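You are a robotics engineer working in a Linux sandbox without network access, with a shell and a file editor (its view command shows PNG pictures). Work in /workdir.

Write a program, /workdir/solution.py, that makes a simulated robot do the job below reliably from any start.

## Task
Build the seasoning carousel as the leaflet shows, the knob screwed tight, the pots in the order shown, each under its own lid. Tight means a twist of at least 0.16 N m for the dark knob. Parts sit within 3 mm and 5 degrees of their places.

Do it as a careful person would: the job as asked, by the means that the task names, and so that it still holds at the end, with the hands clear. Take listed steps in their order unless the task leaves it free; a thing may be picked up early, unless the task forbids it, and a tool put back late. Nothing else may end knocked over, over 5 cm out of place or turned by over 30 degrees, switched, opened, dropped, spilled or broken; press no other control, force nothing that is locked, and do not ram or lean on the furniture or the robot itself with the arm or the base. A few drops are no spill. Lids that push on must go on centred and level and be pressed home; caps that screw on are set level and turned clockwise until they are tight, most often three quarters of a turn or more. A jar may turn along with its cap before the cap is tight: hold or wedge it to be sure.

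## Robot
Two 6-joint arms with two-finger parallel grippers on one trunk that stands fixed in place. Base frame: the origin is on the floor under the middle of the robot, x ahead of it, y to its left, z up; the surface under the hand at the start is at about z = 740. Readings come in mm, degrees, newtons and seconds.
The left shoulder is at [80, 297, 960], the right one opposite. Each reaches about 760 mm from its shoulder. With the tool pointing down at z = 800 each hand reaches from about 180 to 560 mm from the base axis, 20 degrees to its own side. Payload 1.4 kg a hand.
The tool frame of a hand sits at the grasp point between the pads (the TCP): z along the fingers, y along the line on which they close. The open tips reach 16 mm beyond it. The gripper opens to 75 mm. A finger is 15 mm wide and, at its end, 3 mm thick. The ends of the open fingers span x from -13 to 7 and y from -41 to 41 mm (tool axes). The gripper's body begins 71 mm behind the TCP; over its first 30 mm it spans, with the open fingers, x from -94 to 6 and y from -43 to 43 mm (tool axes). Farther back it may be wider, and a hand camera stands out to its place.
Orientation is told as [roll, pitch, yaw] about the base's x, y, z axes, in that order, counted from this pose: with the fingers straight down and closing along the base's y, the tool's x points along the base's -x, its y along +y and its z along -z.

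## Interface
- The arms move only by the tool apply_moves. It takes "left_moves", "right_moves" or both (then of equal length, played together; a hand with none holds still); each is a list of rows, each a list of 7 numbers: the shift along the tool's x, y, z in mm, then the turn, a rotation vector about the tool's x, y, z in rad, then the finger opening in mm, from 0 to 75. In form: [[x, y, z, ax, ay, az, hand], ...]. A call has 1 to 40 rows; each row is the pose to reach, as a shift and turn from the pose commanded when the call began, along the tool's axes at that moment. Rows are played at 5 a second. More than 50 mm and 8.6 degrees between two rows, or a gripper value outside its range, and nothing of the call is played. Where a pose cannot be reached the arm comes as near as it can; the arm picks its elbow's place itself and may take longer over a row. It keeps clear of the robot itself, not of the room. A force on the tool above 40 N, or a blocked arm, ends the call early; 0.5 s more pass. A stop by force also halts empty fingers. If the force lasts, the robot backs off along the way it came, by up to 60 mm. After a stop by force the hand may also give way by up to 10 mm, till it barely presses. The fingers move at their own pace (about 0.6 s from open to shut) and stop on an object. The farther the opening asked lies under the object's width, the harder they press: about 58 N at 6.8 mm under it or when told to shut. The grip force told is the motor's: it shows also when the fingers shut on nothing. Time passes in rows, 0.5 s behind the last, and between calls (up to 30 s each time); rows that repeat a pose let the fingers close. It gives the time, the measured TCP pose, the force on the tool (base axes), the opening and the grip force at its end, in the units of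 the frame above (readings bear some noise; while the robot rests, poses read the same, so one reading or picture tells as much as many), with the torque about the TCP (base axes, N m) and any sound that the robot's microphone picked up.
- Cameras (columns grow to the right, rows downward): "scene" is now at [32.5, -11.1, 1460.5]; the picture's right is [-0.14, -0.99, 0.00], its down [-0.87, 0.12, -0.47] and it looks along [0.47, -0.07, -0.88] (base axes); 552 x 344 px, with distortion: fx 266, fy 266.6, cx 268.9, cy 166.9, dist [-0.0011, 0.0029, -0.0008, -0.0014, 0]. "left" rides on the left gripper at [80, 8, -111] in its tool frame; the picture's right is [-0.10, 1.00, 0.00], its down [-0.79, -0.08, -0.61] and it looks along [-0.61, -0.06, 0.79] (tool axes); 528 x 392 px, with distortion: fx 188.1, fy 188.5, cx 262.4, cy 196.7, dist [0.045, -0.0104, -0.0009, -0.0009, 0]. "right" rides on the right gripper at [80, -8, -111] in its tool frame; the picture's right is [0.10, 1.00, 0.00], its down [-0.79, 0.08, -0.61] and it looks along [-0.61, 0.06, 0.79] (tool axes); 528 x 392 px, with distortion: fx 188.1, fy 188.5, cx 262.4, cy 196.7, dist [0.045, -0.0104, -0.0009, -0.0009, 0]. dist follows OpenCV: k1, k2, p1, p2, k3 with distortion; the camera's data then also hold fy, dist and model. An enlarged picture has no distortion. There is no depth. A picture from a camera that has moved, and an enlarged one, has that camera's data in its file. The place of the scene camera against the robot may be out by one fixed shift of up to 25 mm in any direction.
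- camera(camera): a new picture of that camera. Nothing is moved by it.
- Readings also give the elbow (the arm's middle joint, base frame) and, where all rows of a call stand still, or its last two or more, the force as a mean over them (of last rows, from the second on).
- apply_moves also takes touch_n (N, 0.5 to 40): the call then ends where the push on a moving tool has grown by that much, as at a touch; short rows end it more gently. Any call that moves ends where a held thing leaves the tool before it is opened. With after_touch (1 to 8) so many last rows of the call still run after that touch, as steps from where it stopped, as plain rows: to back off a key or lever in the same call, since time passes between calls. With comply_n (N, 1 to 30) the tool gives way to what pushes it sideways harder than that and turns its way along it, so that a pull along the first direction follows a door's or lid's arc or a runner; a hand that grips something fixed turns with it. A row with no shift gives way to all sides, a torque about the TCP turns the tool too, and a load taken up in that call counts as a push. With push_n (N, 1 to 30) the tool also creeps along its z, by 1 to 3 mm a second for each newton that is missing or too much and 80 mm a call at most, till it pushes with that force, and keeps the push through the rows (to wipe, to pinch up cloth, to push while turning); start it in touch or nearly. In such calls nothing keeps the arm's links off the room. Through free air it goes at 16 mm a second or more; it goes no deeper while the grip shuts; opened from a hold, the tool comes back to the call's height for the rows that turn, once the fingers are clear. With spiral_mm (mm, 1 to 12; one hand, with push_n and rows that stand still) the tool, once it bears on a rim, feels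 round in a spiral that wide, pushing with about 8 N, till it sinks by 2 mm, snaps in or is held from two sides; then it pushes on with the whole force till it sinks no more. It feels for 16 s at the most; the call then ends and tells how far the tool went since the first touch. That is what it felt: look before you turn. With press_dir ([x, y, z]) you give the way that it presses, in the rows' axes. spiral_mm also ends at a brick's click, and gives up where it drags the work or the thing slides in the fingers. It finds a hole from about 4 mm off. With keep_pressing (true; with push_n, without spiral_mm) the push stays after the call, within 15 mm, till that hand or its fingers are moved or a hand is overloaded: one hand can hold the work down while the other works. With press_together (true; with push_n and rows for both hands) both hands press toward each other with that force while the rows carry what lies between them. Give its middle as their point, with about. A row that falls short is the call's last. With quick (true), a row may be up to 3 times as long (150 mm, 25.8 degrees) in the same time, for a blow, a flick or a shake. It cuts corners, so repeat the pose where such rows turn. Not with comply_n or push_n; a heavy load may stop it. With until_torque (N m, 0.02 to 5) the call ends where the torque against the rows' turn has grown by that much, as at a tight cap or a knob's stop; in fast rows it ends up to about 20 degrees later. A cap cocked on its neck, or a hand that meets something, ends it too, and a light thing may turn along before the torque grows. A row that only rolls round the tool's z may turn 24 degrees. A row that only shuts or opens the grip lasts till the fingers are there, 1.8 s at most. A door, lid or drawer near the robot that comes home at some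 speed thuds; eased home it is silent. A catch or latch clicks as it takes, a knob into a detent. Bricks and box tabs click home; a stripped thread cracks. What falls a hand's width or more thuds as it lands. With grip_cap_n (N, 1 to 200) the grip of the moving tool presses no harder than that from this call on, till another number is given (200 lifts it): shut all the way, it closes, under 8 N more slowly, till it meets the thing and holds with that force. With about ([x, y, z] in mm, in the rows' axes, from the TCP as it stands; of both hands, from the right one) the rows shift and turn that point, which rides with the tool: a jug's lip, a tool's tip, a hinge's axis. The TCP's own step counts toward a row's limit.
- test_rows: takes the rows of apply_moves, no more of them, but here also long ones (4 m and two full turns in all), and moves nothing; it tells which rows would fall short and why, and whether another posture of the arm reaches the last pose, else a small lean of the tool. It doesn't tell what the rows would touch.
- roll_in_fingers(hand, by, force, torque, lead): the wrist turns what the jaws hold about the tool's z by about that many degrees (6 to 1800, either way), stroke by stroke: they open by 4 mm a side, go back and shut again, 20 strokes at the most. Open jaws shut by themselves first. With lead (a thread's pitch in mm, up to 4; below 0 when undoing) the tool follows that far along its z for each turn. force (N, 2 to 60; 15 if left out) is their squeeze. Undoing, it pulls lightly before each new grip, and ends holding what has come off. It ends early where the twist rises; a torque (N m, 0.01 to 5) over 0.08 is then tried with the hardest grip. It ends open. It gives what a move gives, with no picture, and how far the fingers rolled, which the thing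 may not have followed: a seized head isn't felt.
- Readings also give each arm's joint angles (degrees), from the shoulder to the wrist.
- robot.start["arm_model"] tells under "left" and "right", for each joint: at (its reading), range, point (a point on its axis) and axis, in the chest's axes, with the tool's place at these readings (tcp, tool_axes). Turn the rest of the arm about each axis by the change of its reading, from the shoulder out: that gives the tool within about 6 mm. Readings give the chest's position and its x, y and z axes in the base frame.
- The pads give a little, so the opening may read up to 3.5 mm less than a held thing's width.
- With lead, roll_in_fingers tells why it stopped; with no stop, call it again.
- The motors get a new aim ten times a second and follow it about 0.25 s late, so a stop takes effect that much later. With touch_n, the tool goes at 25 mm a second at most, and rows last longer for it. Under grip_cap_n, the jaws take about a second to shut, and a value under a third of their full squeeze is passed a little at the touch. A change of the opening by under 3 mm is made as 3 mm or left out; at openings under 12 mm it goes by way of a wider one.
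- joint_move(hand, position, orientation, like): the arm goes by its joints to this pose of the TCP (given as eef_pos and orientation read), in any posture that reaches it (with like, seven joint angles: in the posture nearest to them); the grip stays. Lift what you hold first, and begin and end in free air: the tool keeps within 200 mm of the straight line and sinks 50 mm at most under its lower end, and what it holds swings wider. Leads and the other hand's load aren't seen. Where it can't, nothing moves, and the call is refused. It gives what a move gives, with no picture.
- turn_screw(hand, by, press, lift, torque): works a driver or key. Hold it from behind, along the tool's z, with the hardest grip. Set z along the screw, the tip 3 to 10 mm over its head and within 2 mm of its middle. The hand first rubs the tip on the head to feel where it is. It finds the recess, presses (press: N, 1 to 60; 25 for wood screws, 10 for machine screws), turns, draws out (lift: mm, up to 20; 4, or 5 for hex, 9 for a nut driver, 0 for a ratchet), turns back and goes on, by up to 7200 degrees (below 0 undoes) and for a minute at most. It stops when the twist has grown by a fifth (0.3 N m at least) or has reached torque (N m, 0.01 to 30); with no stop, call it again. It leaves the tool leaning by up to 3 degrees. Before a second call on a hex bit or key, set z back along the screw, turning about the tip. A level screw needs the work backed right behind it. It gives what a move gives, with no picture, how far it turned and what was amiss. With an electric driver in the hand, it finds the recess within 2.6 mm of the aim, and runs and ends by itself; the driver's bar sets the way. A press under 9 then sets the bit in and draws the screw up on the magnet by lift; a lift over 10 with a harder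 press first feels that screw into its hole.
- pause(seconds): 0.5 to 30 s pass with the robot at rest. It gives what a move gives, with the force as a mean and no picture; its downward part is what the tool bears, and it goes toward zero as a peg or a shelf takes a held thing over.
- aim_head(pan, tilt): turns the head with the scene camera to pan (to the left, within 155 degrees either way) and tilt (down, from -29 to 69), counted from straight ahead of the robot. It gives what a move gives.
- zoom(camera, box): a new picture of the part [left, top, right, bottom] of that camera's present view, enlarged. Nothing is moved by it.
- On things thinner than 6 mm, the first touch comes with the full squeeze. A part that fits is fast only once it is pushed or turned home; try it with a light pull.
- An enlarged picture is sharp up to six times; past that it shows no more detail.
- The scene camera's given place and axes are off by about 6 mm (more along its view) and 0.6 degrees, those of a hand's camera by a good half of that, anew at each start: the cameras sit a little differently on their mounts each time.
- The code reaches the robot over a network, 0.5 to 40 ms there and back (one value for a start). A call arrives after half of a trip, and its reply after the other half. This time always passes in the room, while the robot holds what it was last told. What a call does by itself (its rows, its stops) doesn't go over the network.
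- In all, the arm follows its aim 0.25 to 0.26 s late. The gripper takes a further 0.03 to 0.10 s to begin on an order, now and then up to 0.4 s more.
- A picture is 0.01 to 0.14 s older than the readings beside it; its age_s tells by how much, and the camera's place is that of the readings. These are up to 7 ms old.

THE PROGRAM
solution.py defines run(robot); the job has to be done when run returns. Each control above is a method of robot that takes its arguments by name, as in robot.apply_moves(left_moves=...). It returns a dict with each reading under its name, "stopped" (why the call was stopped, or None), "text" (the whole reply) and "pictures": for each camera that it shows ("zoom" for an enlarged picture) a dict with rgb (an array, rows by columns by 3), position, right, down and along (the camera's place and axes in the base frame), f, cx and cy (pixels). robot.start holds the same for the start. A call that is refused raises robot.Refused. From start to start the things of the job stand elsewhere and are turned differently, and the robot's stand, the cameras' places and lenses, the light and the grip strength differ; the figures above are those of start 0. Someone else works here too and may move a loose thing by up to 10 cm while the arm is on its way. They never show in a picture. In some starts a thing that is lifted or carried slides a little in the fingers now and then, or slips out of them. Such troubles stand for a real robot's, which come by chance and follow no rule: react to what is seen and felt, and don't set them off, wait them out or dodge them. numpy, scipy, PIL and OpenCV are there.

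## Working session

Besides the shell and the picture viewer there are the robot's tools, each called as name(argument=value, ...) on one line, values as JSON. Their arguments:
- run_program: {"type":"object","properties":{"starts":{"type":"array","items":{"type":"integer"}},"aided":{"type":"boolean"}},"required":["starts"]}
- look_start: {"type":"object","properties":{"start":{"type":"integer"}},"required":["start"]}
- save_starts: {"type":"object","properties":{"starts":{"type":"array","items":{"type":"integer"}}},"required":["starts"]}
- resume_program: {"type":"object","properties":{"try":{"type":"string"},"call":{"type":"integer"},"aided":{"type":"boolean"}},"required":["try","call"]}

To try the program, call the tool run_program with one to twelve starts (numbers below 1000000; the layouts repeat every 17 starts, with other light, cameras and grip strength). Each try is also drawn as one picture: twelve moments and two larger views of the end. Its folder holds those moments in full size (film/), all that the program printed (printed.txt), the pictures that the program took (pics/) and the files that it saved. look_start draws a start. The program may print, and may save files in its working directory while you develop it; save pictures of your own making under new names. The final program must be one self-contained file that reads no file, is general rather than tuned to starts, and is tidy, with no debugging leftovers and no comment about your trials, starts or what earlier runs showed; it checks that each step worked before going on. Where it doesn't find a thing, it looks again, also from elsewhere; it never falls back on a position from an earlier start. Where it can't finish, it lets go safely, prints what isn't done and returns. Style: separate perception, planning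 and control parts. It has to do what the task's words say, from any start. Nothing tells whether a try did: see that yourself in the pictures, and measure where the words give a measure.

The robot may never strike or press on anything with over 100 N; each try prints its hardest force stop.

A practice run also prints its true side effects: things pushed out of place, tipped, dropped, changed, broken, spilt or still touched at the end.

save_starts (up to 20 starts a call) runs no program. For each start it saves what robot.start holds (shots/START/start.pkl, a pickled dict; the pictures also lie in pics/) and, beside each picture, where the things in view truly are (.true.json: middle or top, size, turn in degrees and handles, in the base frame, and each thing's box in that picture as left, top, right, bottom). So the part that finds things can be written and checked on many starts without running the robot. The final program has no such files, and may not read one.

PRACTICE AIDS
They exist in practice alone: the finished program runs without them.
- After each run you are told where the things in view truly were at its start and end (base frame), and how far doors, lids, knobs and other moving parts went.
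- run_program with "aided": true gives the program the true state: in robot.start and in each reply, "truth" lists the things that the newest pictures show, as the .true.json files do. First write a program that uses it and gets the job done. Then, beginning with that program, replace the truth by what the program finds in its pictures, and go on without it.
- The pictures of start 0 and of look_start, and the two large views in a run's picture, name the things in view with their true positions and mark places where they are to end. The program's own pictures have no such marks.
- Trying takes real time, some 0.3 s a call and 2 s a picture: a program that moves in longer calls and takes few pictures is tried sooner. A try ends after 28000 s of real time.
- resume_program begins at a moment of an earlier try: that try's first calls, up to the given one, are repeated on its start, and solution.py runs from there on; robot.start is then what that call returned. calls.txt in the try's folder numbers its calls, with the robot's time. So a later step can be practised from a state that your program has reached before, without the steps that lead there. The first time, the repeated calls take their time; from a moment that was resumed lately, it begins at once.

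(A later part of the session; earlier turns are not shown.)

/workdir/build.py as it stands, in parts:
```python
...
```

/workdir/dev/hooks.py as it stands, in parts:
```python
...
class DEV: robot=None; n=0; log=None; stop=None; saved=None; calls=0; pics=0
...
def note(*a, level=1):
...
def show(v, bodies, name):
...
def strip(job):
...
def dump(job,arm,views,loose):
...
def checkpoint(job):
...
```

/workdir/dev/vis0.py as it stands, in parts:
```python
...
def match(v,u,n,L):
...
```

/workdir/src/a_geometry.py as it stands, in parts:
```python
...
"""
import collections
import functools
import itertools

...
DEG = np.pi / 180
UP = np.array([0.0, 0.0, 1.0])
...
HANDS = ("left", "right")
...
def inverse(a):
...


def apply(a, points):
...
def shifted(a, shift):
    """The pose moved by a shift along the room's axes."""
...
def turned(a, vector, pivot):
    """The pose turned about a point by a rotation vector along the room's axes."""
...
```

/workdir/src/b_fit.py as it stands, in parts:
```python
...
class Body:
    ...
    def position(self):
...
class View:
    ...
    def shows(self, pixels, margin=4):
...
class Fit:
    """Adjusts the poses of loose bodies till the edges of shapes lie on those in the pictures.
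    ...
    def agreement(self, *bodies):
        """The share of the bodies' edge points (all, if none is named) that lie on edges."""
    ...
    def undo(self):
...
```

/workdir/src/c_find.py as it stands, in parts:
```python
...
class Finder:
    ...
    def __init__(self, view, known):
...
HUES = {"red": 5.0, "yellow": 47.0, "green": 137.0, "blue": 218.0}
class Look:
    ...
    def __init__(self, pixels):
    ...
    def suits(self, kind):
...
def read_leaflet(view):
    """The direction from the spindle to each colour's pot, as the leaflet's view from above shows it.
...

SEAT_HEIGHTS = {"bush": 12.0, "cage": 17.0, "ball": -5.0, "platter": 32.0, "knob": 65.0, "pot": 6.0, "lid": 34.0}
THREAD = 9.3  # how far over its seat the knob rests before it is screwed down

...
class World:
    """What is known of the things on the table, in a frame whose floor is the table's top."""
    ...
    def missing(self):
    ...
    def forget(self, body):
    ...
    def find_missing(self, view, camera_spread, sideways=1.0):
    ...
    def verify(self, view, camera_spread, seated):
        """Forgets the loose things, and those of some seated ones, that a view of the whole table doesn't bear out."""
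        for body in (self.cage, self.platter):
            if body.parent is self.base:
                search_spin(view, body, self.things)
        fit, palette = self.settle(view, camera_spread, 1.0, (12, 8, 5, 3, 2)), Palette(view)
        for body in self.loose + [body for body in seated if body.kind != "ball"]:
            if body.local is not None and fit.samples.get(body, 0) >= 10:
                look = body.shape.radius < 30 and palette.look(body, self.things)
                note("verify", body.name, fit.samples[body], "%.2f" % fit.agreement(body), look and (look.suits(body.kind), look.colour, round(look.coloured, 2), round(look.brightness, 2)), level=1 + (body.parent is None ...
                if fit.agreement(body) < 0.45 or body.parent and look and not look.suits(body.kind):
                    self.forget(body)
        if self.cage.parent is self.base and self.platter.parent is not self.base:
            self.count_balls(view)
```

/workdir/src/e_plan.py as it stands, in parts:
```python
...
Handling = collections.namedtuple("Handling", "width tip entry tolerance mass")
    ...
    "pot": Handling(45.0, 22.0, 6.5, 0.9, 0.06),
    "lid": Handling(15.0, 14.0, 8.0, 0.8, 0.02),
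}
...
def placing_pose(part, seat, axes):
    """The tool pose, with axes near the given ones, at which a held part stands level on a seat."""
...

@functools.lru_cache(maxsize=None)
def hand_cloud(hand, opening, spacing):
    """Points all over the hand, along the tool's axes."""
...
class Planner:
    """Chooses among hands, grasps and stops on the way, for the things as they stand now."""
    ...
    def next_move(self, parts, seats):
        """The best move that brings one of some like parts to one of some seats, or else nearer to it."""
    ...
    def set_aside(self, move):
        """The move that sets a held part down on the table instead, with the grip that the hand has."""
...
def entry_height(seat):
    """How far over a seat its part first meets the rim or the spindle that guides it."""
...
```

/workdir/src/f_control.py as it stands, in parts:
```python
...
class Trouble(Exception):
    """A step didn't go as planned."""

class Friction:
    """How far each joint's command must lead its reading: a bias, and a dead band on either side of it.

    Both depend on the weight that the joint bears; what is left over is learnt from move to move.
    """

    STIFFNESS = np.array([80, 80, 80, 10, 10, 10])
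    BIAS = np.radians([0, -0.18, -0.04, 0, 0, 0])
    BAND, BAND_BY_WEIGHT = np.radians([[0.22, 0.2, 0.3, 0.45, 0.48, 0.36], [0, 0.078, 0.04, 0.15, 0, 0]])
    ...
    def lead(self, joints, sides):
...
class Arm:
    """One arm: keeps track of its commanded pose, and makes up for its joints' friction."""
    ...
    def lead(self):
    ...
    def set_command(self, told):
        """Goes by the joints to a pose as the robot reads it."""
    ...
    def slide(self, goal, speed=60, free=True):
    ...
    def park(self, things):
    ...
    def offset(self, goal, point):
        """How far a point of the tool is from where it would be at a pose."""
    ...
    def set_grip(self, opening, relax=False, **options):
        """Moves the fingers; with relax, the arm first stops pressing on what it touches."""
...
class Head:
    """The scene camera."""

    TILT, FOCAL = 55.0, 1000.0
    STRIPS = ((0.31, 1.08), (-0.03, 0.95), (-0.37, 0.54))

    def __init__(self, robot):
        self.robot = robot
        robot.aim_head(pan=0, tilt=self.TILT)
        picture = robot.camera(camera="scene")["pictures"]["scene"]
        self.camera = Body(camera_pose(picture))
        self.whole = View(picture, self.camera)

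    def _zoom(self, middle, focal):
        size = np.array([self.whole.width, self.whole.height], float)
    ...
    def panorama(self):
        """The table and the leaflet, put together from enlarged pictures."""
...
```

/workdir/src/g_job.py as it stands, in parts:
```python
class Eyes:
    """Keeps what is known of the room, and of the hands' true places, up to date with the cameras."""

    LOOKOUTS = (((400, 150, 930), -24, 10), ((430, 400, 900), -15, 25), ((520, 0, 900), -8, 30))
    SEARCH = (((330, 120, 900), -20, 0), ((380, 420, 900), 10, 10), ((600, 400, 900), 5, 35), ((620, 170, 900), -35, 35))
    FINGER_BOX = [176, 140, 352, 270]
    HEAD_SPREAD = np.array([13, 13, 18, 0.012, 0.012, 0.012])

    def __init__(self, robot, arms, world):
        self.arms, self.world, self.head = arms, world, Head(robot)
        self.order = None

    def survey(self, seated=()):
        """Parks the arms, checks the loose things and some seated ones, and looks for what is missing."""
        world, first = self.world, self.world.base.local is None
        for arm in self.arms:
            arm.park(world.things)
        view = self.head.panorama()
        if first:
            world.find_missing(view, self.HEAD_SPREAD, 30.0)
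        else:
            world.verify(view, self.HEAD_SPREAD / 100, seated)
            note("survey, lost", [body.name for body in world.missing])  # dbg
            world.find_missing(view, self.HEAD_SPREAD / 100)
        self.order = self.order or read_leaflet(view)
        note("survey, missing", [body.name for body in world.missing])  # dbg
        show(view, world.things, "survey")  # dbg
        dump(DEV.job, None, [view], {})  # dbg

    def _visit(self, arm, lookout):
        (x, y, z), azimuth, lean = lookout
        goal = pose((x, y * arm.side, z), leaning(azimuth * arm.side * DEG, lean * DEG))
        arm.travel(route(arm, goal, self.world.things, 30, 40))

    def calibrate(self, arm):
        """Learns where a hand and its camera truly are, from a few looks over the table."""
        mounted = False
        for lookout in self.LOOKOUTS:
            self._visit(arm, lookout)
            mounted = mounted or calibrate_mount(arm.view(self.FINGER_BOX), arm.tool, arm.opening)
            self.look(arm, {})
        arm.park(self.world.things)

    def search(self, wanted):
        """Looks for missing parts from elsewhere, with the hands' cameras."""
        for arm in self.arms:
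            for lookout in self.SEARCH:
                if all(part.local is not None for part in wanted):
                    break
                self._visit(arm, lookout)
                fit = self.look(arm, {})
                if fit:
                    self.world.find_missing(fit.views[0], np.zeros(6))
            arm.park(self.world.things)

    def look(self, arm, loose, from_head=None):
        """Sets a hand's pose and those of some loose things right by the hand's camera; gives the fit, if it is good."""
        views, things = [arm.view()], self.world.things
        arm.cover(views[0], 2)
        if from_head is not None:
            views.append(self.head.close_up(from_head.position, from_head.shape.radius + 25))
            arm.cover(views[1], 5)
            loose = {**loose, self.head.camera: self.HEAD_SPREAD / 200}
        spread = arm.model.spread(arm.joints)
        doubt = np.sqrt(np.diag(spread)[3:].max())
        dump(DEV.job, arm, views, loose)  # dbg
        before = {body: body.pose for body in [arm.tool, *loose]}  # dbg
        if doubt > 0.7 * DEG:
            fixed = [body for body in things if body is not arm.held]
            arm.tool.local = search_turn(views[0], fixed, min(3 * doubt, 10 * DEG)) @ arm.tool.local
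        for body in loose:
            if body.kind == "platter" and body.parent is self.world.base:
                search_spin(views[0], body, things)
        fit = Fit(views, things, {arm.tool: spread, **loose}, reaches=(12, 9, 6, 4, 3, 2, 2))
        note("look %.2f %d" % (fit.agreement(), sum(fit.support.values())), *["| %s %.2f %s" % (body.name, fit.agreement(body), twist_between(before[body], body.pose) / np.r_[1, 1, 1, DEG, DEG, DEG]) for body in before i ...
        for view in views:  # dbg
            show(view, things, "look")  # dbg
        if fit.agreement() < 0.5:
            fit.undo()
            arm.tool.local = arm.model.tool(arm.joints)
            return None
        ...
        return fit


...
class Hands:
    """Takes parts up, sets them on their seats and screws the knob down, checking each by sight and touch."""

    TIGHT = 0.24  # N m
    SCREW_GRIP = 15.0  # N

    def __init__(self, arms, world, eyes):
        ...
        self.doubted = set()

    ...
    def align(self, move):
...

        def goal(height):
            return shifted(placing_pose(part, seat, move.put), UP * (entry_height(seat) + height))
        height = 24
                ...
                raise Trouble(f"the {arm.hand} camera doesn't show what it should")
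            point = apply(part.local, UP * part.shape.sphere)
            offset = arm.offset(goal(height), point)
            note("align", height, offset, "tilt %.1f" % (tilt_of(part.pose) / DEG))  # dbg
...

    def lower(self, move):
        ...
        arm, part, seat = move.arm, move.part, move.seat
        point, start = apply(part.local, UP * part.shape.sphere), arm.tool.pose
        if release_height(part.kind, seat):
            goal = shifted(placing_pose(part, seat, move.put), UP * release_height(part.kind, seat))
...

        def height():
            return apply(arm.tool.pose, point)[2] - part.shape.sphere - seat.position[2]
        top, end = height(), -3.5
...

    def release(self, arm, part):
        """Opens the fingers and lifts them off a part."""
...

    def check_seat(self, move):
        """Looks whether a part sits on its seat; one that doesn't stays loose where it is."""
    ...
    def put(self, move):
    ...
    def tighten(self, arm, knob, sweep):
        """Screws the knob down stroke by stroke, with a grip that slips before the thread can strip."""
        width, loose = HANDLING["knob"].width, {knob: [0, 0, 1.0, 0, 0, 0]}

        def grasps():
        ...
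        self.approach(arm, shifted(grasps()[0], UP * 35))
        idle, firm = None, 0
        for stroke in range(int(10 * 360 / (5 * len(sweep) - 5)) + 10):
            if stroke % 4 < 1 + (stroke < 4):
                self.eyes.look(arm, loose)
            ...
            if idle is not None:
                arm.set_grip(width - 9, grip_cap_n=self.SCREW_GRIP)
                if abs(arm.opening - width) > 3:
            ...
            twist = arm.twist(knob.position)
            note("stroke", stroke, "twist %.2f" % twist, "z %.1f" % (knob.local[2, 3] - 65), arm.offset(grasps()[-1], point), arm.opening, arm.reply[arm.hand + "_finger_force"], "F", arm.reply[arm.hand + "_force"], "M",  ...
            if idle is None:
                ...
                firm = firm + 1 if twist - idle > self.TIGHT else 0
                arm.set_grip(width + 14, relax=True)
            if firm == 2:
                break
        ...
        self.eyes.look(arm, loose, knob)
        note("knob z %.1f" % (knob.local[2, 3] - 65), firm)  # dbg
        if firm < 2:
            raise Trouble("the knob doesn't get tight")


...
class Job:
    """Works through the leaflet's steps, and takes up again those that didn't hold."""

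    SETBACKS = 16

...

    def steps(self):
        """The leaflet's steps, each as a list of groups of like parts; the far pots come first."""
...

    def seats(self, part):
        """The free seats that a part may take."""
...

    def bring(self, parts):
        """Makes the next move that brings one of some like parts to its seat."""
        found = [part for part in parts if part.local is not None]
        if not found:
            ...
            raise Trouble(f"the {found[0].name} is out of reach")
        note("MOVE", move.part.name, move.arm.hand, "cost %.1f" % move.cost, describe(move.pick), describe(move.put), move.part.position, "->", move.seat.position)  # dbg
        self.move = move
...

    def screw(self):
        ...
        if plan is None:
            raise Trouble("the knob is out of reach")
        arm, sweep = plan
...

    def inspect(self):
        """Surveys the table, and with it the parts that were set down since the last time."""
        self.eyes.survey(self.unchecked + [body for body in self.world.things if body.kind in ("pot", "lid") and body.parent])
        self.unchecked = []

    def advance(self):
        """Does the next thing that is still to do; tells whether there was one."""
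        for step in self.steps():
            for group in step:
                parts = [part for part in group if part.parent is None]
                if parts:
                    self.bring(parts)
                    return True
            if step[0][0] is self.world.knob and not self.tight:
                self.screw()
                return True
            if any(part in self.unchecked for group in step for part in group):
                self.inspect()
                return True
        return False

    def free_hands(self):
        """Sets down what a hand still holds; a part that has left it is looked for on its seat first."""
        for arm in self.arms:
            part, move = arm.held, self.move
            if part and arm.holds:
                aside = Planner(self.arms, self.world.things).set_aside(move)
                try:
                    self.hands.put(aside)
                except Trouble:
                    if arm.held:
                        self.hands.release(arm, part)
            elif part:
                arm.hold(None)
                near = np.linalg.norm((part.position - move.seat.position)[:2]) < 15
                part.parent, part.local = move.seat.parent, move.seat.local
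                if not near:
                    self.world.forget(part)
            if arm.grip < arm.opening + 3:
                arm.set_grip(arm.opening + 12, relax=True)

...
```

resume_program(try="018_start17", call=530)

```text
start 17: the program ran to its end; ended at 1148 s after 118 calls; force stops 0; side effects: none; picture: runs/019_start17/film.png
truly, at the start (base frame, mm): brass bush middle [649.0, 313.0, 766.0], turned 97.0 degrees; ball cage middle [687.0, 116.0, 752.0], turned -175.0 degrees; steel ball middle [270.0, 158.0, 750.0], turned -161.0 degrees; steel ball middle [683.0, 376.0, 750.0], turned -155.0 degrees; steel ball middle [584.0, 346.0, 750.0], turned 148.0 degrees; steel ball middle [468.0, 199.0, 750.0], turned 146.0 degrees; steel ball middle [268.0, 98.0, 750.0], turned 15.0 degrees; steel ball middle [355.0, 279.0, 750.0], turned -37.0 degrees; steel ball middle [706.0, 235.0, 750.0], turned -61.0 degrees; steel ball middle [369.0, 353.0, 750.0], turned 160.0 degrees; gold platter middle [690.0, -117.0, 756.0], turned -91.0 degrees; red pot middle [680.0, -305.0, 761.0], turned 14.0 degrees; red lid middle [328.0, 87.0, 754.0], turned -171.0 degrees; green pot middle [346.0, -323.0, 761.0], turned 180.0 degrees; green lid middle [296.0, -18.0, 754.0], turned -50.0 degrees; blue pot middle [414.0, -396.0, 761.0], turned 59.0 degrees
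truly, at the end (base frame, mm): gold platter middle [505.0, 50.0, 788.0], turned -92.0 degrees; red pot middle [680.0, -305.0, 761.0], turned 14.0 degrees; red lid middle [328.0, 87.0, 754.0], turned -171.0 degrees; green pot middle [346.0, -323.0, 761.0], turned 180.0 degrees; green lid middle [241.0, 29.0, 754.0], turned -39.0 degrees; blue pot middle [414.0, -396.0, 761.0], turned 59.0 degrees; blue lid middle [378.0, -41.0, 754.0], turned -8.0 degrees; yellow pot middle [441.0, -194.0, 761.0], turned -98.0 degrees; yellow lid middle [467.0, -315.0, 754.0], turned -166.0 degrees; dark knob middle [505.0, 50.0, 824.0], turned 121.0 degrees
calls 648 pics 25 cpu 6
```

```bash
cd /workdir; grep -v '^#' runs/019_start17/log.txt | grep -v ' look ' | cut -c1-200
```

```text
 534  972.9 cap 0 twist 0.07 z 1.8 43.6 0.0 F [5.6, -3.6, -1.1] M [0.08, 0.08, 0.06] lead [-0.36 -1.37  1.02 -1.03 -0.75 -0.4 ] []
 535  975.0 cap 0 twist 0.04 z 1.8 43.6 0.1 F [-4.9, 2.3, 1.0] M [0.03, -0.08, 0.04] lead [-0.38  0.69 -0.92  0.98 -0.65 -0.23] []
 536  977.4 cap 0 twist 0.06 z 1.8 43.6 0.0 F [-7.8, 3.1, 0.0] M [0.04, -0.09, 0.04] lead [-0.14  0.48  0.08 -0.02 -0.33 -0.25] []
 543  986.8 cap 15 twist 0.23 z 1.6 29.0 13.6 F [6.5, -4.6, -0.3] M [0.13, 0.06, 0.23] lead [-0.17 -1.35  1.02 -0.84 -0.92 -1.35] []
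 544  988.9 cap 15 twist 0.26 z 1.6 29.4 15.4 F [-5.9, 1.7, 0.0] M [-0.05, -0.13, 0.25] lead [-0.19  0.67 -0.22  0.81 -0.87 -1.48] []
 545  991.2 cap 15 twist 0.23 z 1.6 29.4 14.7 F [-8.1, 1.9, 0.9] M [-0.01, -0.14, 0.21] lead [-0.22  0.52  0.24  0.15 -0.61 -1.24] []
 552 1001.0 cap 22 twist 0.32 z 1.7 29.0 17.2 F [-2.1, 1.0, -3.7] M [0.0, -0.11, 0.32] lead [-0.1  -1.21  0.53 -0.31 -0.79 -1.31] []
 553 1003.1 cap 22 twist 0.26 z 1.7 29.4 18.8 F [-0.8, -0.6, -0.2] M [0.01, 0.01, 0.26] lead [-0.15  0.73 -0.51  1.34 -0.69 -1.77] []
 554 1005.5 cap 22 twist 0.29 z 1.7 29.4 19.3 F [-7.6, 2.1, 1.4] M [0.04, -0.2, 0.27] lead [-0.17  0.67 -0.29  0.69 -0.63 -1.99] []
 561 1015.1 cap 22 twist 0.19 z 1.8 29.0 17.5 F [-4.4, 1.6, -0.3] M [-0.01, -0.13, 0.19] lead [-0.25 -1.38  0.67 -0.34 -1.   -1.38] []
 562 1017.2 cap 22 twist 0.25 z 1.8 29.4 18.7 F [-6.2, 2.7, 0.0] M [-0.05, -0.13, 0.24] lead [-0.17  0.32  0.21  0.4  -0.89 -1.76] []
 563 1019.5 cap 22 twist 0.31 z 1.8 29.4 19.3 F [-6.9, 2.0, 0.2] M [0.02, -0.12, 0.29] lead [-0.13  0.65 -0.3   0.63 -0.65 -1.67] []
 570 1029.2 cap 30 twist 0.33 z 1.8 29.0 28.5 F [4.5, -4.0, -1.8] M [0.13, 0.05, 0.33] lead [-0.05 -1.53  1.18 -1.22 -0.83 -1.86] []
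 571 1031.3 cap 30 twist 0.42 z 1.8 29.0 28.7 F [-3.9, 0.6, 0.6] M [-0.01, -0.02, 0.42] lead [-0.21  0.37  0.01  1.18 -0.91 -2.36] []
 572 1033.7 cap 30 twist 0.33 z 1.8 29.0 27.8 F [-7.1, 2.3, -0.4] M [0.02, -0.17, 0.33] lead [-0.41  0.76 -0.76  2.25 -0.75 -2.12] []
 579 1042.8 cap 30 twist 0.36 z 1.8 29.0 25.2 F [3.0, -3.8, -1.5] M [0.08, 0.03, 0.35] lead [-0.15 -1.14  0.43 -0.78 -0.84 -1.84] []
 580 1045.0 cap 30 twist 0.37 z 1.8 29.0 26.6 F [-5.7, 2.1, -0.8] M [0.01, -0.15, 0.36] lead [-0.1   0.7  -0.53  1.03 -0.8  -1.93] []
 581 1047.3 cap 30 twist 0.36 z 1.8 29.0 26.6 F [-7.6, 1.4, 0.6] M [0.03, -0.19, 0.34] lead [-0.19  0.55 -0.2   0.81 -0.71 -1.97] []
 588 1056.3 cap 40 twist 0.38 z 1.8 29.0 35.4 F [5.0, -4.8, -0.5] M [0.05, 0.07, 0.37] lead [-0.29 -1.16  0.33 -0.79 -1.31 -2.79] []
 589 1058.4 cap 40 twist 0.47 z 1.8 29.0 36.3 F [-6.2, 2.4, 0.0] M [-0.08, -0.06, 0.46] lead [-0.29  0.45 -0.22  0.71 -1.32 -2.84] []
 590 1060.7 cap 40 twist 0.45 z 1.8 29.0 35.9 F [-7.7, 2.3, -0.3] M [0.05, -0.09, 0.43] lead [-0.24  0.66 -0.43  0.61 -1.08 -2.64] []
 597 1070.5 cap 40 twist 0.38 z 1.8 29.0 33.5 F [4.7, -4.0, 0.1] M [0.13, 0.09, 0.38] lead [-0.15 -1.16  0.6  -0.93 -1.09 -2.38] []
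 598 1072.6 cap 40 twist 0.40 z 1.8 29.0 34.5 F [-6.8, 3.6, 0.1] M [-0.03, -0.1, 0.39] lead [-0.23  0.42  0.18  0.28 -1.19 -2.52] []
 599 1075.0 cap 40 twist 0.46 z 1.8 29.0 34.0 F [-6.6, 1.6, 0.1] M [0.0, -0.12, 0.44] lead [-0.23  0.76 -0.5   0.89 -0.93 -2.64] []
 606 1083.7 cap 200 twist 0.55 z 1.7 28.7 50.1 F [1.8, -2.9, -1.5] M [0.07, -0.15, 0.55] lead [-0.05 -1.49  0.79 -0.38 -1.28 -3.03] []
 607 1085.9 cap 200 twist 0.56 z 1.7 29.0 51.2 F [-6.2, 1.9, -0.7] M [0.03, -0.14, 0.55] lead [-0.15  0.48 -0.37  1.23 -1.3  -3.35] []
 608 1088.2 cap 200 twist 0.64 z 1.7 28.7 50.9 F [-2.4, -2.6, -0.3] M [0.13, -0.17, 0.65] lead [-0.43  0.25  0.05  1.48 -1.22 -3.58] []
 617 1099.6 cap 200 twist 0.51 z 1.7 28.7 52.0 F [6.0, -5.1, -0.3] M [0.12, 0.06, 0.51] lead [-0.11 -1.53  0.9  -0.62 -1.58 -3.29] []
 618 1101.7 cap 200 twist 0.63 z 1.7 29.0 53.1 F [-5.1, 0.2, 0.6] M [0.09, -0.22, 0.62] lead [-0.13  0.49 -0.31  0.99 -1.37 -3.35] []
 619 1104.0 cap 200 twist 0.63 z 1.7 28.7 52.2 F [-5.0, 1.3, 0.3] M [0.07, -0.18, 0.63] lead [-0.4   0.5  -0.31  1.62 -1.33 -3.61] []
 628 1114.9 cap 200 twist 0.50 z 1.6 28.7 51.7 F [5.5, -3.8, -1.1] M [0.03, -0.02, 0.5] lead [-0.13 -1.17  0.45 -0.02 -1.43 -2.87] []
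 629 1117.1 cap 200 twist 0.49 z 1.6 28.7 51.8 F [-1.0, 0.1, -0.4] M [0.07, -0.02, 0.49] lead [-0.19  0.27  0.17  1.62 -1.23 -2.74] []
 630 1119.4 cap 200 twist 0.50 z 1.6 28.7 51.8 F [-4.9, 0.7, 0.1] M [0.01, -0.09, 0.5] lead [-0.4   0.73 -0.65  2.31 -1.08 -2.94] []
 637 1129.5 cap 15 twist 0.20 z 1.7 29.0 16.4 F [0.6, -0.9, -1.8] M [0.12, -0.11, 0.2] lead [-0.09 -0.96  0.19 -0.13 -0.73 -0.83] []
 638 1131.6 cap 15 twist 0.26 z 1.7 29.4 17.1 F [-5.3, 2.2, 0.2] M [0.12, -0.13, 0.25] lead [-0.15  0.71 -0.3   0.56 -0.89 -1.53] []
 639 1133.9 cap 15 twist 0.26 z 1.7 29.4 16.8 F [-5.7, 2.5, 1.1] M [-0.03, -0.1, 0.25] lead [-0.24  0.74 -0.42  1.02 -0.94 -1.75] []
 644 1139.5 time_s: 1139.5
left_eef_pos: [500.6, 49.7, 835.1]
left_orientation: [1.3, -23.8, -4.4]
left_force: [-10.0, 8.0, -2.1]
left_torque: [-0.05, -0.15, -0.08]
left_grip_width: 43.2
left_finger_force: 0.1
left_joint angles: [31.3, 47.4, 0.0, 71.2, 40.5, 101.7, 25.1]
left_elbow: [243.1, 187.8, 1139.0]
right_eef_pos: [98.4, -523.5, 1005.1]
right_orientation: [-0.3, -1.0, -81.7]
right_force: [0.1, -0.4, 0.3]
right_torque: [-0.02, 0.01, 0.02]
right_grip_width: 55.8
right_finger_force: 0.1
right_joint angles: [-80.3, -1.0, 0.0, 99.7, 80.3, 90.3, 1.5]
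right_elbow: [62.9, -315.0, 1224.0]
left joints allow a turn about the tool's z of: [150.0, -90.0]
chest position: [-0.1, 0.0, 960.0]
chest axes: [[1.0, 0.0, 0.0], [0.0, 1.0, 0.0], [0.0, 0.0, 1.0]]
head pan, tilt: [0.1, 55.1] ['stopped', 'text', 'time_s', 'left_eef_pos', 'left_orientation', 'left_force', 'left_torque', 'left_grip_width', 'left_finger_force', 'left_joint angles', 'left_elbow', 'r
```

```bash
cd /workdir && cat > dev/ed.py <<'EOF'
def sub(f,a,b,n=1):
    f='/workdir/src/'+f if '/' not in f else f
    s=open(f).read(); assert s.count(a)>=1,(f,a); open(f,'w').write(s.replace(a,b) if n==0 else s.replace(a,b,n))
def cut(f,a,b,new):
    f='/workdir/src/'+f
    s=open(f).read(); i=s.index(a); j=s.index(b,i) if b else len(s); open(f,'w').write(s[:i]+new+s[j:])
EOF
cd dev && python - <<'EOF'
from ed import *
f='c_find.py'
sub(f,'"knob": 65.0, "pot": 6.0, "lid": 34.0}','"knob": 66.8, "pot": 6.0, "lid": 35.6}')
sub(f,'THREAD = 9.3 ','THREAD = 7.7 ')
cut(f,'        for body in self.loose + [body for body in seated','        if self.cage.parent is self.base and self.platter','''        gone = [body for body in self.loose if fit.samples.get(body, 0) >= 10 and fit.agreement(body) < 0.45]
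        note("loose", *["%s %.2f" % (body.name, fit.agreement(body)) for body in self.loose if fit.agreement(body) < 0.65])  # dbg
        for body in seated:
            if body.parent and body.kind != "ball":
                fit = Fit([view], [body], {body: [0.7, 0.7, 0.7, DEG, DEG, DEG]}, self.things, (3, 2, 2))
                fit.undo()
                look = body.shape.radius < 30 and palette.look(body, self.things)
                note("verify", body.name, fit.samples.get(body), "%.2f" % fit.agreement(), look and "%s %s %.2f %.2f" % (look.suits(body.kind), look.colour, look.coloured, look.brightness))  # dbg
                if fit.agreement() < 0.45 or look and not look.suits(body.kind):
                    gone.append(body)
        for body in gone:
            self.forget(body)
''')
f='e_plan.py'
sub(f,'"lid": Handling(15.0, 14.0, 8.0,','"lid": Handling(15.0, 14.0, 6.5,')
sub(f,'''@functools.lru_cache(maxsize=None)
def hand_cloud''','''def entering_pose(part, seat, axes):
    """The placing pose as a part begins to go in: a lid dips its far edge first, a little short of the far wall."""
    tool = placing_pose(part, seat, axes)
    if part.kind == "lid" and seat.parent:
        jaws = tool[:3, 1]
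        tool = shifted(turned(tool, 7 * DEG * jaws, seat.position), 1.6 * np.cross(UP, jaws) + 2 * UP)
    return tool


@functools.lru_cache(maxsize=None)
def hand_cloud''')
f='f_control.py'
sub(f,'''    TILT, FOCAL = 55.0, 1000.0
''','''    FOCAL = 1000.0
''')
sub(f,'''    def __init__(self, robot):
        self.robot = robot
        robot.aim_head(pan=0, tilt=self.TILT)''','''    def __init__(self, robot, pan, tilt):
        self.robot = robot
        robot.aim_head(pan=pan, tilt=tilt)''')
f='g_job.py'
cut(f,'    def __init__(self, robot, arms, world):','    def _visit','''    def __init__(self, robot, arms, world):
        self.robot, self.arms, self.world = robot, arms, world
        self.head = self.order = None

    def first_survey(self):
        """Finds the things and reads the leaflet; if the base or the leaflet doesn't show, turns the head and tries again."""
        for pan, tilt in self.HEAD_AIMS:
            for body in self.world.all:
                self.world.forget(body)
            self.head = Head(self.robot, pan, tilt)
            view = self.head.panorama()
            self.world.find_missing(view, self.HEAD_SPREAD, 30.0)
            self.order = read_leaflet(view)
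            note("survey, missing", [body.name for body in self.world.missing], self.order)  # dbg
            show(view, self.world.things, "survey")  # dbg
            dump(DEV.job, None, [view], {})  # dbg
            if self.order and self.world.base.local is not None:
                return
        raise Trouble("the base or the leaflet isn't to be seen")

    def survey(self, seated):
        """Parks the arms, checks the loose things and some seated ones, and looks for what is missing."""
        world = self.world
        for arm in self.arms:
            arm.park(world.things)
        view = self.head.panorama()
        dump(DEV.job, None, [view], {})  # dbg
        world.verify(view, self.HEAD_SPREAD / 100, seated)
        lost = [body.name for body in world.missing]  # dbg
        world.find_missing(view, self.HEAD_SPREAD / 100)
        note("survey, lost", lost, "missing", [body.name for body in world.missing])  # dbg
        show(view, world.things, "survey")  # dbg

''')
sub(f,'''    FINGER_BOX =''','''    HEAD_AIMS = ((0, 55), (6, 52), (-6, 57))
    FINGER_BOX =''')
sub(f,'''        if fit.agreement() < 0.5:
            fit.undo()''','''        moved = [None] + [body for body in self.world.loose if body in fit.samples]
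        if max(fit.agreement(*(other for other in fit.samples if other is not body)) for body in moved) < 0.55:
            fit.undo()''')
sub(f,'''    TIGHT = 0.24  # N m
    SCREW_GRIP = 15.0  # N
''','''    TIGHT = 0.23  # N m beyond the joints' friction
    SCREW_GRIP = 36.0  # N; the pads slip on the knob at about 0.35 N m
''')
sub(f,"return shifted(placing_pose(part, seat, move.put), UP * (entry_height(seat) + height))","return shifted(entering_pose(part, seat, move.put), UP * (entry_height(seat) + height))")
sub(f,'''        point, start = apply(part.local, UP * part.shape.sphere), arm.tool.pose
''','''        point = apply(part.local, UP * part.shape.sphere)
''')
cut(f,'        def height():\n            return apply(arm.tool.pose, point)','    def release(self','''        def height(tool):
            return apply(tool, point)[2] - part.shape.sphere - seat.position[2]
        level = placing_pose(part, seat, move.put) @ inverse(entering_pose(part, seat, move.put)) @ arm.tool.pose
        end = -2.0
        for stop in [*np.arange(entry_height(seat) - 7, end + 4, -18), end]:
            arm.slide(shifted(level, UP * (stop - height(level))), free=False)
            reached = height(arm.tool.pose)
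            note("lower to %.1f: %.1f" % (stop, reached), (part.position - seat.position)[:2], arm.reply[arm.hand + "_force"])  # dbg
            if reached > max(stop, 0) + 4:
                return not seat.parent or reached < entry_height(seat) - 8
        return True

''')
sub(f,'''        idle, firm = None, 0
''','''        idle, firm, grip = None, 0, self.SCREW_GRIP
''')
sub(f,'grip_cap_n=self.SCREW_GRIP)','grip_cap_n=grip)')
sub(f,'''                arm.set_grip(width + 14, relax=True)
''','''                grip += 8 * (0.6 * self.TIGHT < twist - idle <= self.TIGHT)
                arm.set_grip(width + 14, relax=True)
''')
sub(f,"if stroke % 4 < 1 + (stroke < 4):","if stroke % 4 == 0:")
sub(f,"{knob: [0, 0, 1.0, 0, 0, 0]}","{knob: [0, 0, 1.2, 0, 0, 0]}")
sub(f,'"z %.1f" % (knob.local[2, 3] - 65), arm.offset(grasps()[-1], point), arm.opening, arm.reply[arm.hand + "_finger_force"], "F", arm.reply[arm.hand + "_force"], "M", arm.reply[arm.hand + "_torque"], "lead", arm.lead / DEG,','"z %.1f" % (knob.local[2, 3] - 66.8), arm.offset(grasps()[-1], point), arm.opening, arm.reply[arm.hand + "_finger_force"], "F", arm.reply[arm.hand + "_force"], "lead5 %.1f" % (arm.lead[5] / DEG),')
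sub(f,'(knob.local[2, 3] - 65), firm)','(knob.local[2, 3] - 66.8), firm)')
sub(f,'''        if firm < 2:
            raise Trouble("the knob doesn't get tight")
''','''        if firm < 2 or knob.local[2, 3] > SEAT_HEIGHTS["knob"] + 3:
            raise Trouble("the knob doesn't screw home")
''')
cut(f,'    def __init__(self, robot):\n        self.robot, self.world = robot, World()','    def steps(self)','''    def __init__(self, robot):
        self.robot, self.world = robot, World()
        self.arms = [Arm(robot, hand) for hand in HANDS]
        self.eyes = Eyes(robot, self.arms, self.world)
        self.hands = Hands(self.arms, self.world, self.eyes)
        self.move, self.unchecked, self.tight = None, [], False

''')
cut(f,'    def inspect(self):',None,'''    def inspect(self):
        """Surveys the table, with the parts that were set down since the last time and the tops of the pots."""
        world = self.world
        tops = [world.lids[colour] if world.lids[colour].parent else world.pots[colour] for colour in HUES]
        self.eyes.survey({*self.unchecked, *tops})
        self.unchecked = []

    def advance(self):
        """Does the next thing that is still to do; tells whether there was one."""
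        for step in self.steps():
            for group in step:
                parts = [part for part in group if part.parent is None]
                if parts:
                    self.bring(parts)
                    return True
            if any(part in self.unchecked for group in step for part in group):
                self.inspect()
                return True
            if step[0][0] is self.world.knob and not self.tight:
                self.screw()
                return True
        return False

    def free_hands(self):
        """Sets down what a hand still holds; a part that has left the hand over its seat is looked for there."""
        for arm in self.arms:
            part, move = arm.held, self.move
            if part and arm.holds:
                with contextlib.suppress(Trouble):
                    self.hands.put(Planner(self.arms, self.world.things).set_aside(move))
            if arm.held:
                over_seat = np.linalg.norm((part.position - move.seat.position)[:2]) < 12
                self.hands.release(arm, part)
                if over_seat:
                    with contextlib.suppress(Trouble):
                        self.hands.check_seat(move)
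                else:
                    self.world.forget(part)
            if arm.grip < arm.opening - 3:
                arm.set_grip(arm.opening + 12, relax=True)

    def prepare(self):
        for arm in self.arms:
            arm.set_command(arm.park_pose)
            arm.parked = True
        self.eyes.first_survey()
        for arm in self.arms[::-1]:
            self.eyes.calibrate(arm)

    def build(self):
        """Goes on till all is done; after too many setbacks, raises the last of them."""
        setbacks, upset = 0, False
        while True:
            try:
                if upset:
                    self.free_hands()
                    self.inspect()
                    upset = False
                checkpoint(self)  # dbg
                if not self.advance():
                    return
            except (Trouble, self.robot.Refused) as trouble:
                note("TROUBLE", trouble)  # dbg
                setbacks, upset = setbacks + 1, True
                if setbacks > self.SETBACKS or isinstance(trouble, DeadEnd):
                    raise

    def withdraw(self):
        with contextlib.suppress(Trouble, self.robot.Refused):
            self.free_hands()
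        for arm in self.arms:
            with contextlib.suppress(Trouble, self.robot.Refused):
                arm.park(self.world.things)

    def undone(self):
        parts = [part.name for step in self.steps() for group in step for part in group if part.parent is None]
        return parts + ["tightening the knob"] * (not self.tight)


def run(robot):
    job = Job(robot)
    DEV.job = job  # dbg
    try:
        job.prepare()
        job.build()
        print("The carousel is built.")
    except (Trouble, robot.Refused) as trouble:
        job.withdraw()
        print(f"Gave up: {trouble}. Not done: {', '.join(job.undone())}.")
''')
cut(f,'        found = [part for part in parts if part.local is not None]','        note("MOVE"','''        for _ in range(2):
            if all(part.local is None for part in parts):
                self.eyes.search(parts[:1])
            if all(part.local is None for part in parts):
                self.inspect()
        found = [part for part in parts if part.local is not None and part.parent is None]
        if not found:
            raise DeadEnd(f"the {parts[0].name} isn't to be seen")
        move = Planner(self.arms, self.world.things).next_move(found, self.seats(found[0]))
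        if move is None:
            raise DeadEnd(f"the {found[0].name} is out of reach")
''')
sub(f,'raise Trouble("the knob is out of reach")','raise DeadEnd("the knob is out of reach")')
sub(f,'SETBACKS = 16','SETBACKS = 12')
sub('f_control.py','''class Friction:''','''class DeadEnd(Trouble):
    """Trying again wouldn't help."""


class Friction:''')
sub('a_geometry.py','import collections\n','import collections\nimport contextlib\n')
EOF
cd .. && python build.py
```

```text
2066 lines
```

```bash
cd /workdir/dev && python - <<'EOF'
from ed import *
f='g_job.py'
cut(f,'        for _ in range(2):\n            if all(part.local is None','        move = Planner','''        found = [part for part in parts if part.local is not None]
        if not found:
            self.seek(parts)
            return
''')
sub(f,'''    def bring(self, parts):''','''    def seek(self, parts):
        """Looks for missing parts with the hands and with the head in turn, till one of them shows."""
        for look_again in (lambda: self.eyes.search(parts), self.inspect) * 2:
            look_again()
            if any(part.local is not None for part in parts):
                return
        raise DeadEnd(f"the {parts[0].name} isn't to be seen")

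    def bring(self, parts):''')
sub(f,"if all(part.local is not None for part in wanted):","if any(part.local is not None for part in wanted):")
EOF
cd .. && python build.py && cat > dev/sum.py <<'EOF'
import sys,glob,re
for d in sorted(sum([glob.glob('/workdir/runs/%s*'%a) for a in sys.argv[1:]],[])):
    try: L=[l.rstrip() for l in open(d+'/log.txt') if not l.startswith('#')]
    except FileNotFoundError: continue
    print('==',d.split('/')[-1],L[-1][:11] if L else '',open(d+'/printed.txt').read().strip().replace('\n',' | ')[-200:])
    part=None;tries=0
    for l in L:
        t=l[12:]
        if t.startswith('MOVE'):
            part=' '.join(t.split(' cost')[0].split()[1:]);tries=0
            if float(t.split('cost ')[1].split()[0])>4: print('  ',l[:130])
        m=re.match(r'lower to (\S+): (\S+)',t)
        if m and float(m[2])>max(float(m[1]),0)+4: print('  ',l[:100],part)
        if t.startswith(('TROUBLE','stopped','Traceback')): print('  ',l[:150],'<',part)
        if t.startswith('survey') and "'" in t.split('{')[0]: print('  ',l[:150].split('{')[0])
        if t.startswith('knob z'): print('  ',l,[x.split()[5] for x in L if x[12:].startswith('stroke')][-3:],len([x for x in L if x[12:].startswith('stroke')]))
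EOF
```

```text
2070 lines
```

run_program(starts=[34,35,36,37,38,39])

```text
start 34: the program ran to its end; ended at 1186 s after 779 calls; force stops 0; side effects: none; picture: runs/020_start34/film.png
truly, at the start (base frame, mm): brass bush middle [649.0, 313.0, 766.0], turned 97.0 degrees; ball cage middle [687.0, 116.0, 752.0], turned -175.0 degrees; steel ball middle [270.0, 158.0, 750.0], turned -161.0 degrees; steel ball middle [683.0, 376.0, 750.0], turned -155.0 degrees; steel ball middle [584.0, 346.0, 750.0], turned 148.0 degrees; steel ball middle [468.0, 199.0, 750.0], turned 146.0 degrees; steel ball middle [268.0, 98.0, 750.0], turned 15.0 degrees; steel ball middle [355.0, 279.0, 750.0], turned -37.0 degrees; steel ball middle [706.0, 235.0, 750.0], turned -61.0 degrees; steel ball middle [369.0, 353.0, 750.0], turned 160.0 degrees; gold platter middle [690.0, -117.0, 756.0], turned -91.0 degrees; red pot middle [680.0, -305.0, 761.0], turned 14.0 degrees; red lid middle [328.0, 87.0, 754.0], turned -171.0 degrees; green pot middle [346.0, -323.0, 761.0], turned 180.0 degrees; green lid middle [296.0, -18.0, 754.0], turned -50.0 degrees; blue pot middle [414.0, -396.0, 761.0], turned 59.0 degrees
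truly, at the end (base frame, mm): gold platter middle [506.0, 50.0, 788.0], turned -54.0 degrees; red pot middle [572.0, 40.0, 799.0], turned 92.0 degrees; red lid middle [532.0, 13.0, 797.0], turned 163.0 degrees; green pot middle [516.0, 115.0, 799.0], turned -139.0 degrees; green lid middle [296.0, -18.0, 754.0], turned -50.0 degrees; blue pot middle [441.0, 60.0, 799.0], turned 148.0 degrees; blue lid middle [378.0, -41.0, 754.0], turned -8.0 degrees; yellow pot middle [495.0, -16.0, 799.0], turned -32.0 degrees; yellow lid middle [467.0, -315.0, 754.0], turned -166.0 degrees; dark knob middle [505.0, 50.0, 824.0], turned 123.0 degrees
Gave up: the red lid isn't to be seen. Not done: red lid, green lid, yellow lid, blue lid.
calls 779 pics 272 cpu 193

start 35: the program ran to its end; ended at 2051 s after 1489 calls; force stops 0; side effects: none; picture: runs/020_start35/film.png
truly, at the start (base frame, mm): brass bush middle [489.0, 136.0, 766.0], turned 113.0 degrees; ball cage middle [674.0, 195.0, 752.0], turned -92.0 degrees; steel ball middle [373.0, 156.0, 750.0], turned -81.0 degrees; steel ball middle [343.0, 293.0, 750.0], turned -86.0 degrees; steel ball middle [424.0, 152.0, 750.0], turned -87.0 degrees; steel ball middle [341.0, 96.0, 750.0], turned -18.0 degrees; steel ball middle [749.0, 347.0, 750.0], turned 50.0 degrees; steel ball middle [419.0, 112.0, 750.0], turned 52.0 degrees; steel ball middle [374.0, 35.0, 750.0], turned 83.0 degrees; steel ball middle [488.0, 469.0, 750.0], turned 171.0 degrees; gold platter middle [685.0, -150.0, 756.0], turned -90.0 degrees; red pot middle [311.0, -58.0, 761.0], turned -131.0 degrees; red lid middle [697.0, 29.0, 754.0], turned -44.0 degrees; green pot middle [421.0, -132.0, 761.0], turned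 -13.0 degrees; green lid middle [518.0, -314.0, 754.0], turned 170.0 degrees; blue pot middle [450.0, -266.0, 761.0], turned -4.0 degrees
truly, at the end (base frame, mm): gold platter middle [505.0, 1.0, 788.0], turned -118.0 degrees; red pot middle [524.0, -63.0, 799.0], turned -159.0 degrees; red lid middle [697.0, 29.0, 754.0], turned -44.0 degrees; green pot middle [568.0, 21.0, 799.0], turned -21.0 degrees; green lid middle [544.0, -19.0, 799.0], turned -159.0 degrees; blue pot middle [486.0, 64.0, 799.0], turned 10.0 degrees; blue lid middle [497.0, -173.0, 754.0], turned -151.0 degrees; yellow pot middle [442.0, -18.0, 799.0], turned -2.0 degrees; yellow lid middle [305.0, -275.0, 754.0], turned 54.0 degrees; dark knob middle [505.0, 0.0, 824.0], turned -108.0 degrees
Gave up: the green lid isn't to be seen. Not done: green lid, red lid, blue lid, yellow lid.
calls 1489 pics 469 cpu 303

start 36: the program ran to its end; ended at 291 s after 226 calls; force stops 0; side effects: none; picture: runs/020_start36/film.png
truly, at the start (base frame, mm): brass bush middle [392.0, 20.0, 766.0], turned 109.0 degrees; ball cage middle [687.0, 155.0, 752.0], turned 18.0 degrees; steel ball middle [352.0, 83.0, 750.0], turned -128.0 degrees; steel ball middle [358.0, 231.0, 750.0], turned -20.0 degrees; steel ball middle [457.0, 107.0, 750.0], turned 94.0 degrees; steel ball middle [548.0, 117.0, 750.0], turned 70.0 degrees; steel ball middle [401.0, 229.0, 750.0], turned 18.0 degrees; steel ball middle [449.0, 415.0, 750.0], turned 44.0 degrees; steel ball middle [481.0, 348.0, 750.0], turned 88.0 degrees; gold platter middle [740.0, -167.0, 756.0], turned -89.0 degrees; red pot middle [600.0, -344.0, 761.0], turned -26.0 degrees; red lid middle [425.0, -205.0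, 754.0], turned 74.0 degrees; green pot middle [698.0, -484.0, 761.0], turned 169.0 degrees; green lid middle [546.0, -542.0, 754.0], turned -152.0 degrees; blue pot middle [340.0, -307.0, 761.0], turned 3.0 degrees; blue lid middle [492.0, -333.0, 754.0], turned -65.0 degrees
truly, at the end (base frame, mm): brass bush middle [555.0, -50.0, 778.0], turned 101.0 degrees; ball cage middle [687.0, 155.0, 752.0], turned 18.0 degrees; steel ball middle [352.0, 83.0, 750.0], turned -128.0 degrees; steel ball middle [358.0, 231.0, 750.0], turned -20.0 degrees; steel ball middle [457.0, 107.0, 750.0], turned 94.0 degrees; steel ball middle [548.0, 117.0, 750.0], turned 70.0 degrees; steel ball middle [401.0, 229.0, 750.0], turned 18.0 degrees; steel ball middle [449.0, 415.0, 750.0], turned 44.0 degrees; steel ball middle [481.0, 348.0, 750.0], turned 88.0 degrees; gold platter middle [740.0, -167.0, 756.0], turned -89.0 degrees; red pot middle [600.0, -344.0, 761.0], turned -26.0 degrees; red lid middle [425.0, -205.0, 754.0], turned 74.0 degrees; green pot middle [698.0, -484.0, 761.0], turned 169.0 degrees; green lid middle [546.0, -542.0, 754.0], turned -152.0 degrees; blue pot middle [340.0, -307.0, 761.0], turned 3.0 degrees; blue lid middle [492.0, -333.0, 754.0], turned -65.0 degrees
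Gave up: the left camera doesn't show what it should. Not done: cage, ball 1, ball 2, ball 3, ball 4, ball 5, ball 6, ball 7, ball 8, platter, knob, green pot, red pot, blue pot, yellow pot, green lid, red lid, blue lid, yellow lid, tightening the knob.
calls 226 pics 169 cpu 100

start 37: the program ran to its end; ended at 1387 s after 940 calls; force stops 0; side effects: none; picture: runs/020_start37/film.png
truly, at the start (base frame, mm): brass bush middle [634.0, 84.0, 766.0], turned 19.0 degrees; ball cage middle [685.0, -40.0, 752.0], turned 3.0 degrees; steel ball middle [403.0, 343.0, 750.0], turned -145.0 degrees; steel ball middle [605.0, 200.0, 750.0], turned -113.0 degrees; steel ball middle [357.0, 223.0, 750.0], turned 147.0 degrees; steel ball middle [702.0, 95.0, 750.0], turned 48.0 degrees; steel ball middle [305.0, 297.0, 750.0], turned -1.0 degrees; steel ball middle [421.0, 52.0, 750.0], turned -52.0 degrees; steel ball middle [550.0, 124.0, 750.0], turned -58.0 degrees; steel ball middle [473.0, 50.0, 750.0], turned 60.0 degrees; gold platter middle [685.0, -250.0, 756.0], turned -90.0 degrees; red lid middle [334.0, -81.0, 754.0], turned -50.0 degrees; green pot middle [538.0, -452.0, 761.0], turned -79.0 degrees; green lid middle [363.0, -302.0, 754.0], turned 14.0 degrees; blue pot middle [742.0, -451.0, 761.0], turned 55.0 degrees; blue lid middle [362.0, -515.0, 754.0], turned 72.0 degrees
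truly, at the end (base frame, mm): brass bush middle [505.0, -100.0, 778.0], turned -1.0 degrees; gold platter middle [504.0, -100.0, 788.0], turned -78.0 degrees; red pot middle [559.0, -136.0, 799.0], turned 108.0 degrees; red lid middle [334.0, -81.0, 754.0], turned -50.0 degrees; green pot middle [540.0, -45.0, 799.0], turned -14.0 degrees; green lid middle [456.0, -255.0, 754.0], turned 17.0 degrees; blue pot middle [448.0, -64.0, 799.0], turned 120.0 degrees; blue lid middle [362.0, -515.0, 754.0], turned 72.0 degrees; yellow pot middle [468.0, -155.0, 799.0], turned 162.0 degrees; yellow lid middle [452.0, -335.0, 754.0], turned 129.0 degrees; dark knob middle [505.0, -100.0, 824.0], turned -60.0 degrees
Gave up: the right camera doesn't show what it should. Not done: green lid, red lid, blue lid, yellow lid.
calls 940 pics 347 cpu 246

start 38: the program ran to its end; ended at 1501 s after 1054 calls; force stops 0; side effects: none; picture: runs/020_start38/film.png
truly, at the start (base frame, mm): brass bush middle [447.0, 481.0, 766.0], turned -116.0 degrees; ball cage middle [641.0, 279.0, 752.0], turned -122.0 degrees; steel ball middle [261.0, 205.0, 750.0], turned 121.0 degrees; steel ball middle [574.0, 414.0, 750.0], turned -59.0 degrees; steel ball middle [393.0, 276.0, 750.0], turned 5.0 degrees; steel ball middle [333.0, 395.0, 750.0], turned -112.0 degrees; steel ball middle [393.0, 203.0, 750.0], turned 105.0 degrees; steel ball middle [543.0, 503.0, 750.0], turned -125.0 degrees; steel ball middle [345.0, 115.0, 750.0], turned -136.0 degrees; steel ball middle [500.0, 208.0, 750.0], turned -110.0 degrees; gold platter middle [690.0, -98.0, 756.0], turned -90.0 degrees; red pot middle [510.0, -319.0, 761.0], turned -143.0 degrees; red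 lid middle [235.0, -178.0, 754.0], turned 23.0 degrees; green pot middle [650.0, -252.0, 761.0], turned -162.0 degrees; green lid middle [459.0, -118.0, 754.0], turned 39.0 degrees; blue pot middle [374.0, -435.0, 761.0], turned -107.0 degrees
truly, at the end (base frame, mm): gold platter middle [504.0, 49.0, 788.0], turned -77.0 degrees; red pot middle [560.0, 14.0, 799.0], turned -85.0 degrees; red lid middle [235.0, -178.0, 754.0], turned 23.0 degrees; green pot middle [539.0, 106.0, 799.0], turned -123.0 degrees; green lid middle [336.0, 131.0, 754.0], turned 74.0 degrees; blue pot middle [448.0, 85.0, 799.0], turned -34.0 degrees; blue lid middle [355.0, -14.0, 754.0], turned 42.0 degrees; yellow pot middle [469.0, -6.0, 799.0], turned -89.0 degrees; yellow lid middle [356.0, -128.0, 754.0], turned -143.0 degrees; dark knob middle [505.0, 50.0, 824.0], turned 67.0 degrees
Gave up: the left camera doesn't show what it should. Not done: green lid, red lid, blue lid, yellow lid.
calls 1054 pics 382 cpu 234

start 39: the program ran to its end; ended at 1395 s after 946 calls; force stops 0; side effects: none; picture: runs/020_start39/film.png
truly, at the start (base frame, mm): brass bush middle [301.0, -21.0, 766.0], turned -10.0 degrees; ball cage middle [673.0, 118.0, 752.0], turned -81.0 degrees; steel ball middle [521.0, 466.0, 750.0], turned -1.0 degrees; steel ball middle [269.0, 285.0, 750.0], turned 5.0 degrees; steel ball middle [546.0, 190.0, 750.0], turned -111.0 degrees; steel ball middle [416.0, 115.0, 750.0], turned 130.0 degrees; steel ball middle [481.0, 424.0, 750.0], turned 26.0 degrees; steel ball middle [669.0, 319.0, 750.0], turned 156.0 degrees; steel ball middle [353.0, -22.0, 750.0], turned 107.0 degrees; steel ball middle [282.0, 97.0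, 750.0], turned 78.0 degrees; gold platter middle [685.0, -150.0, 756.0], turned -90.0 degrees; red pot middle [578.0, -344.0, 761.0], turned -123.0 degrees; red lid middle [455.0, -212.0, 754.0], turned -168.0 degrees; green pot middle [490.0, 154.0, 761.0], turned -101.0 degrees; green lid middle [724.0, -305.0, 754.0], turned 10.0 degrees; blue pot middle [531.0, -172.0, 761.0], turned -122.0 degrees
truly, at the end (base frame, mm): gold platter middle [505.0, 0.0, 788.0], turned -106.0 degrees; red pot middle [536.0, -58.0, 799.0], turned -97.0 degrees; red lid middle [397.0, -252.0, 754.0], turned -178.0 degrees; green pot middle [562.0, 31.0, 799.0], turned -138.0 degrees; green lid middle [561.0, 32.0, 827.0], turned 37.0 degrees; blue pot middle [473.0, 58.0, 799.0], turned -116.0 degrees; blue lid middle [470.0, -336.0, 754.0], turned 112.0 degrees; yellow pot middle [447.0, -33.0, 799.0], turned -81.0 degrees; yellow lid middle [536.0, -261.0, 754.0], turned -83.0 degrees; dark knob middle [505.0, 0.0, 824.0], turned -53.0 degrees
Gave up: the right camera doesn't show what it should. Not done: red lid, blue lid, yellow lid.
calls 946 pics 362 cpu 254
```

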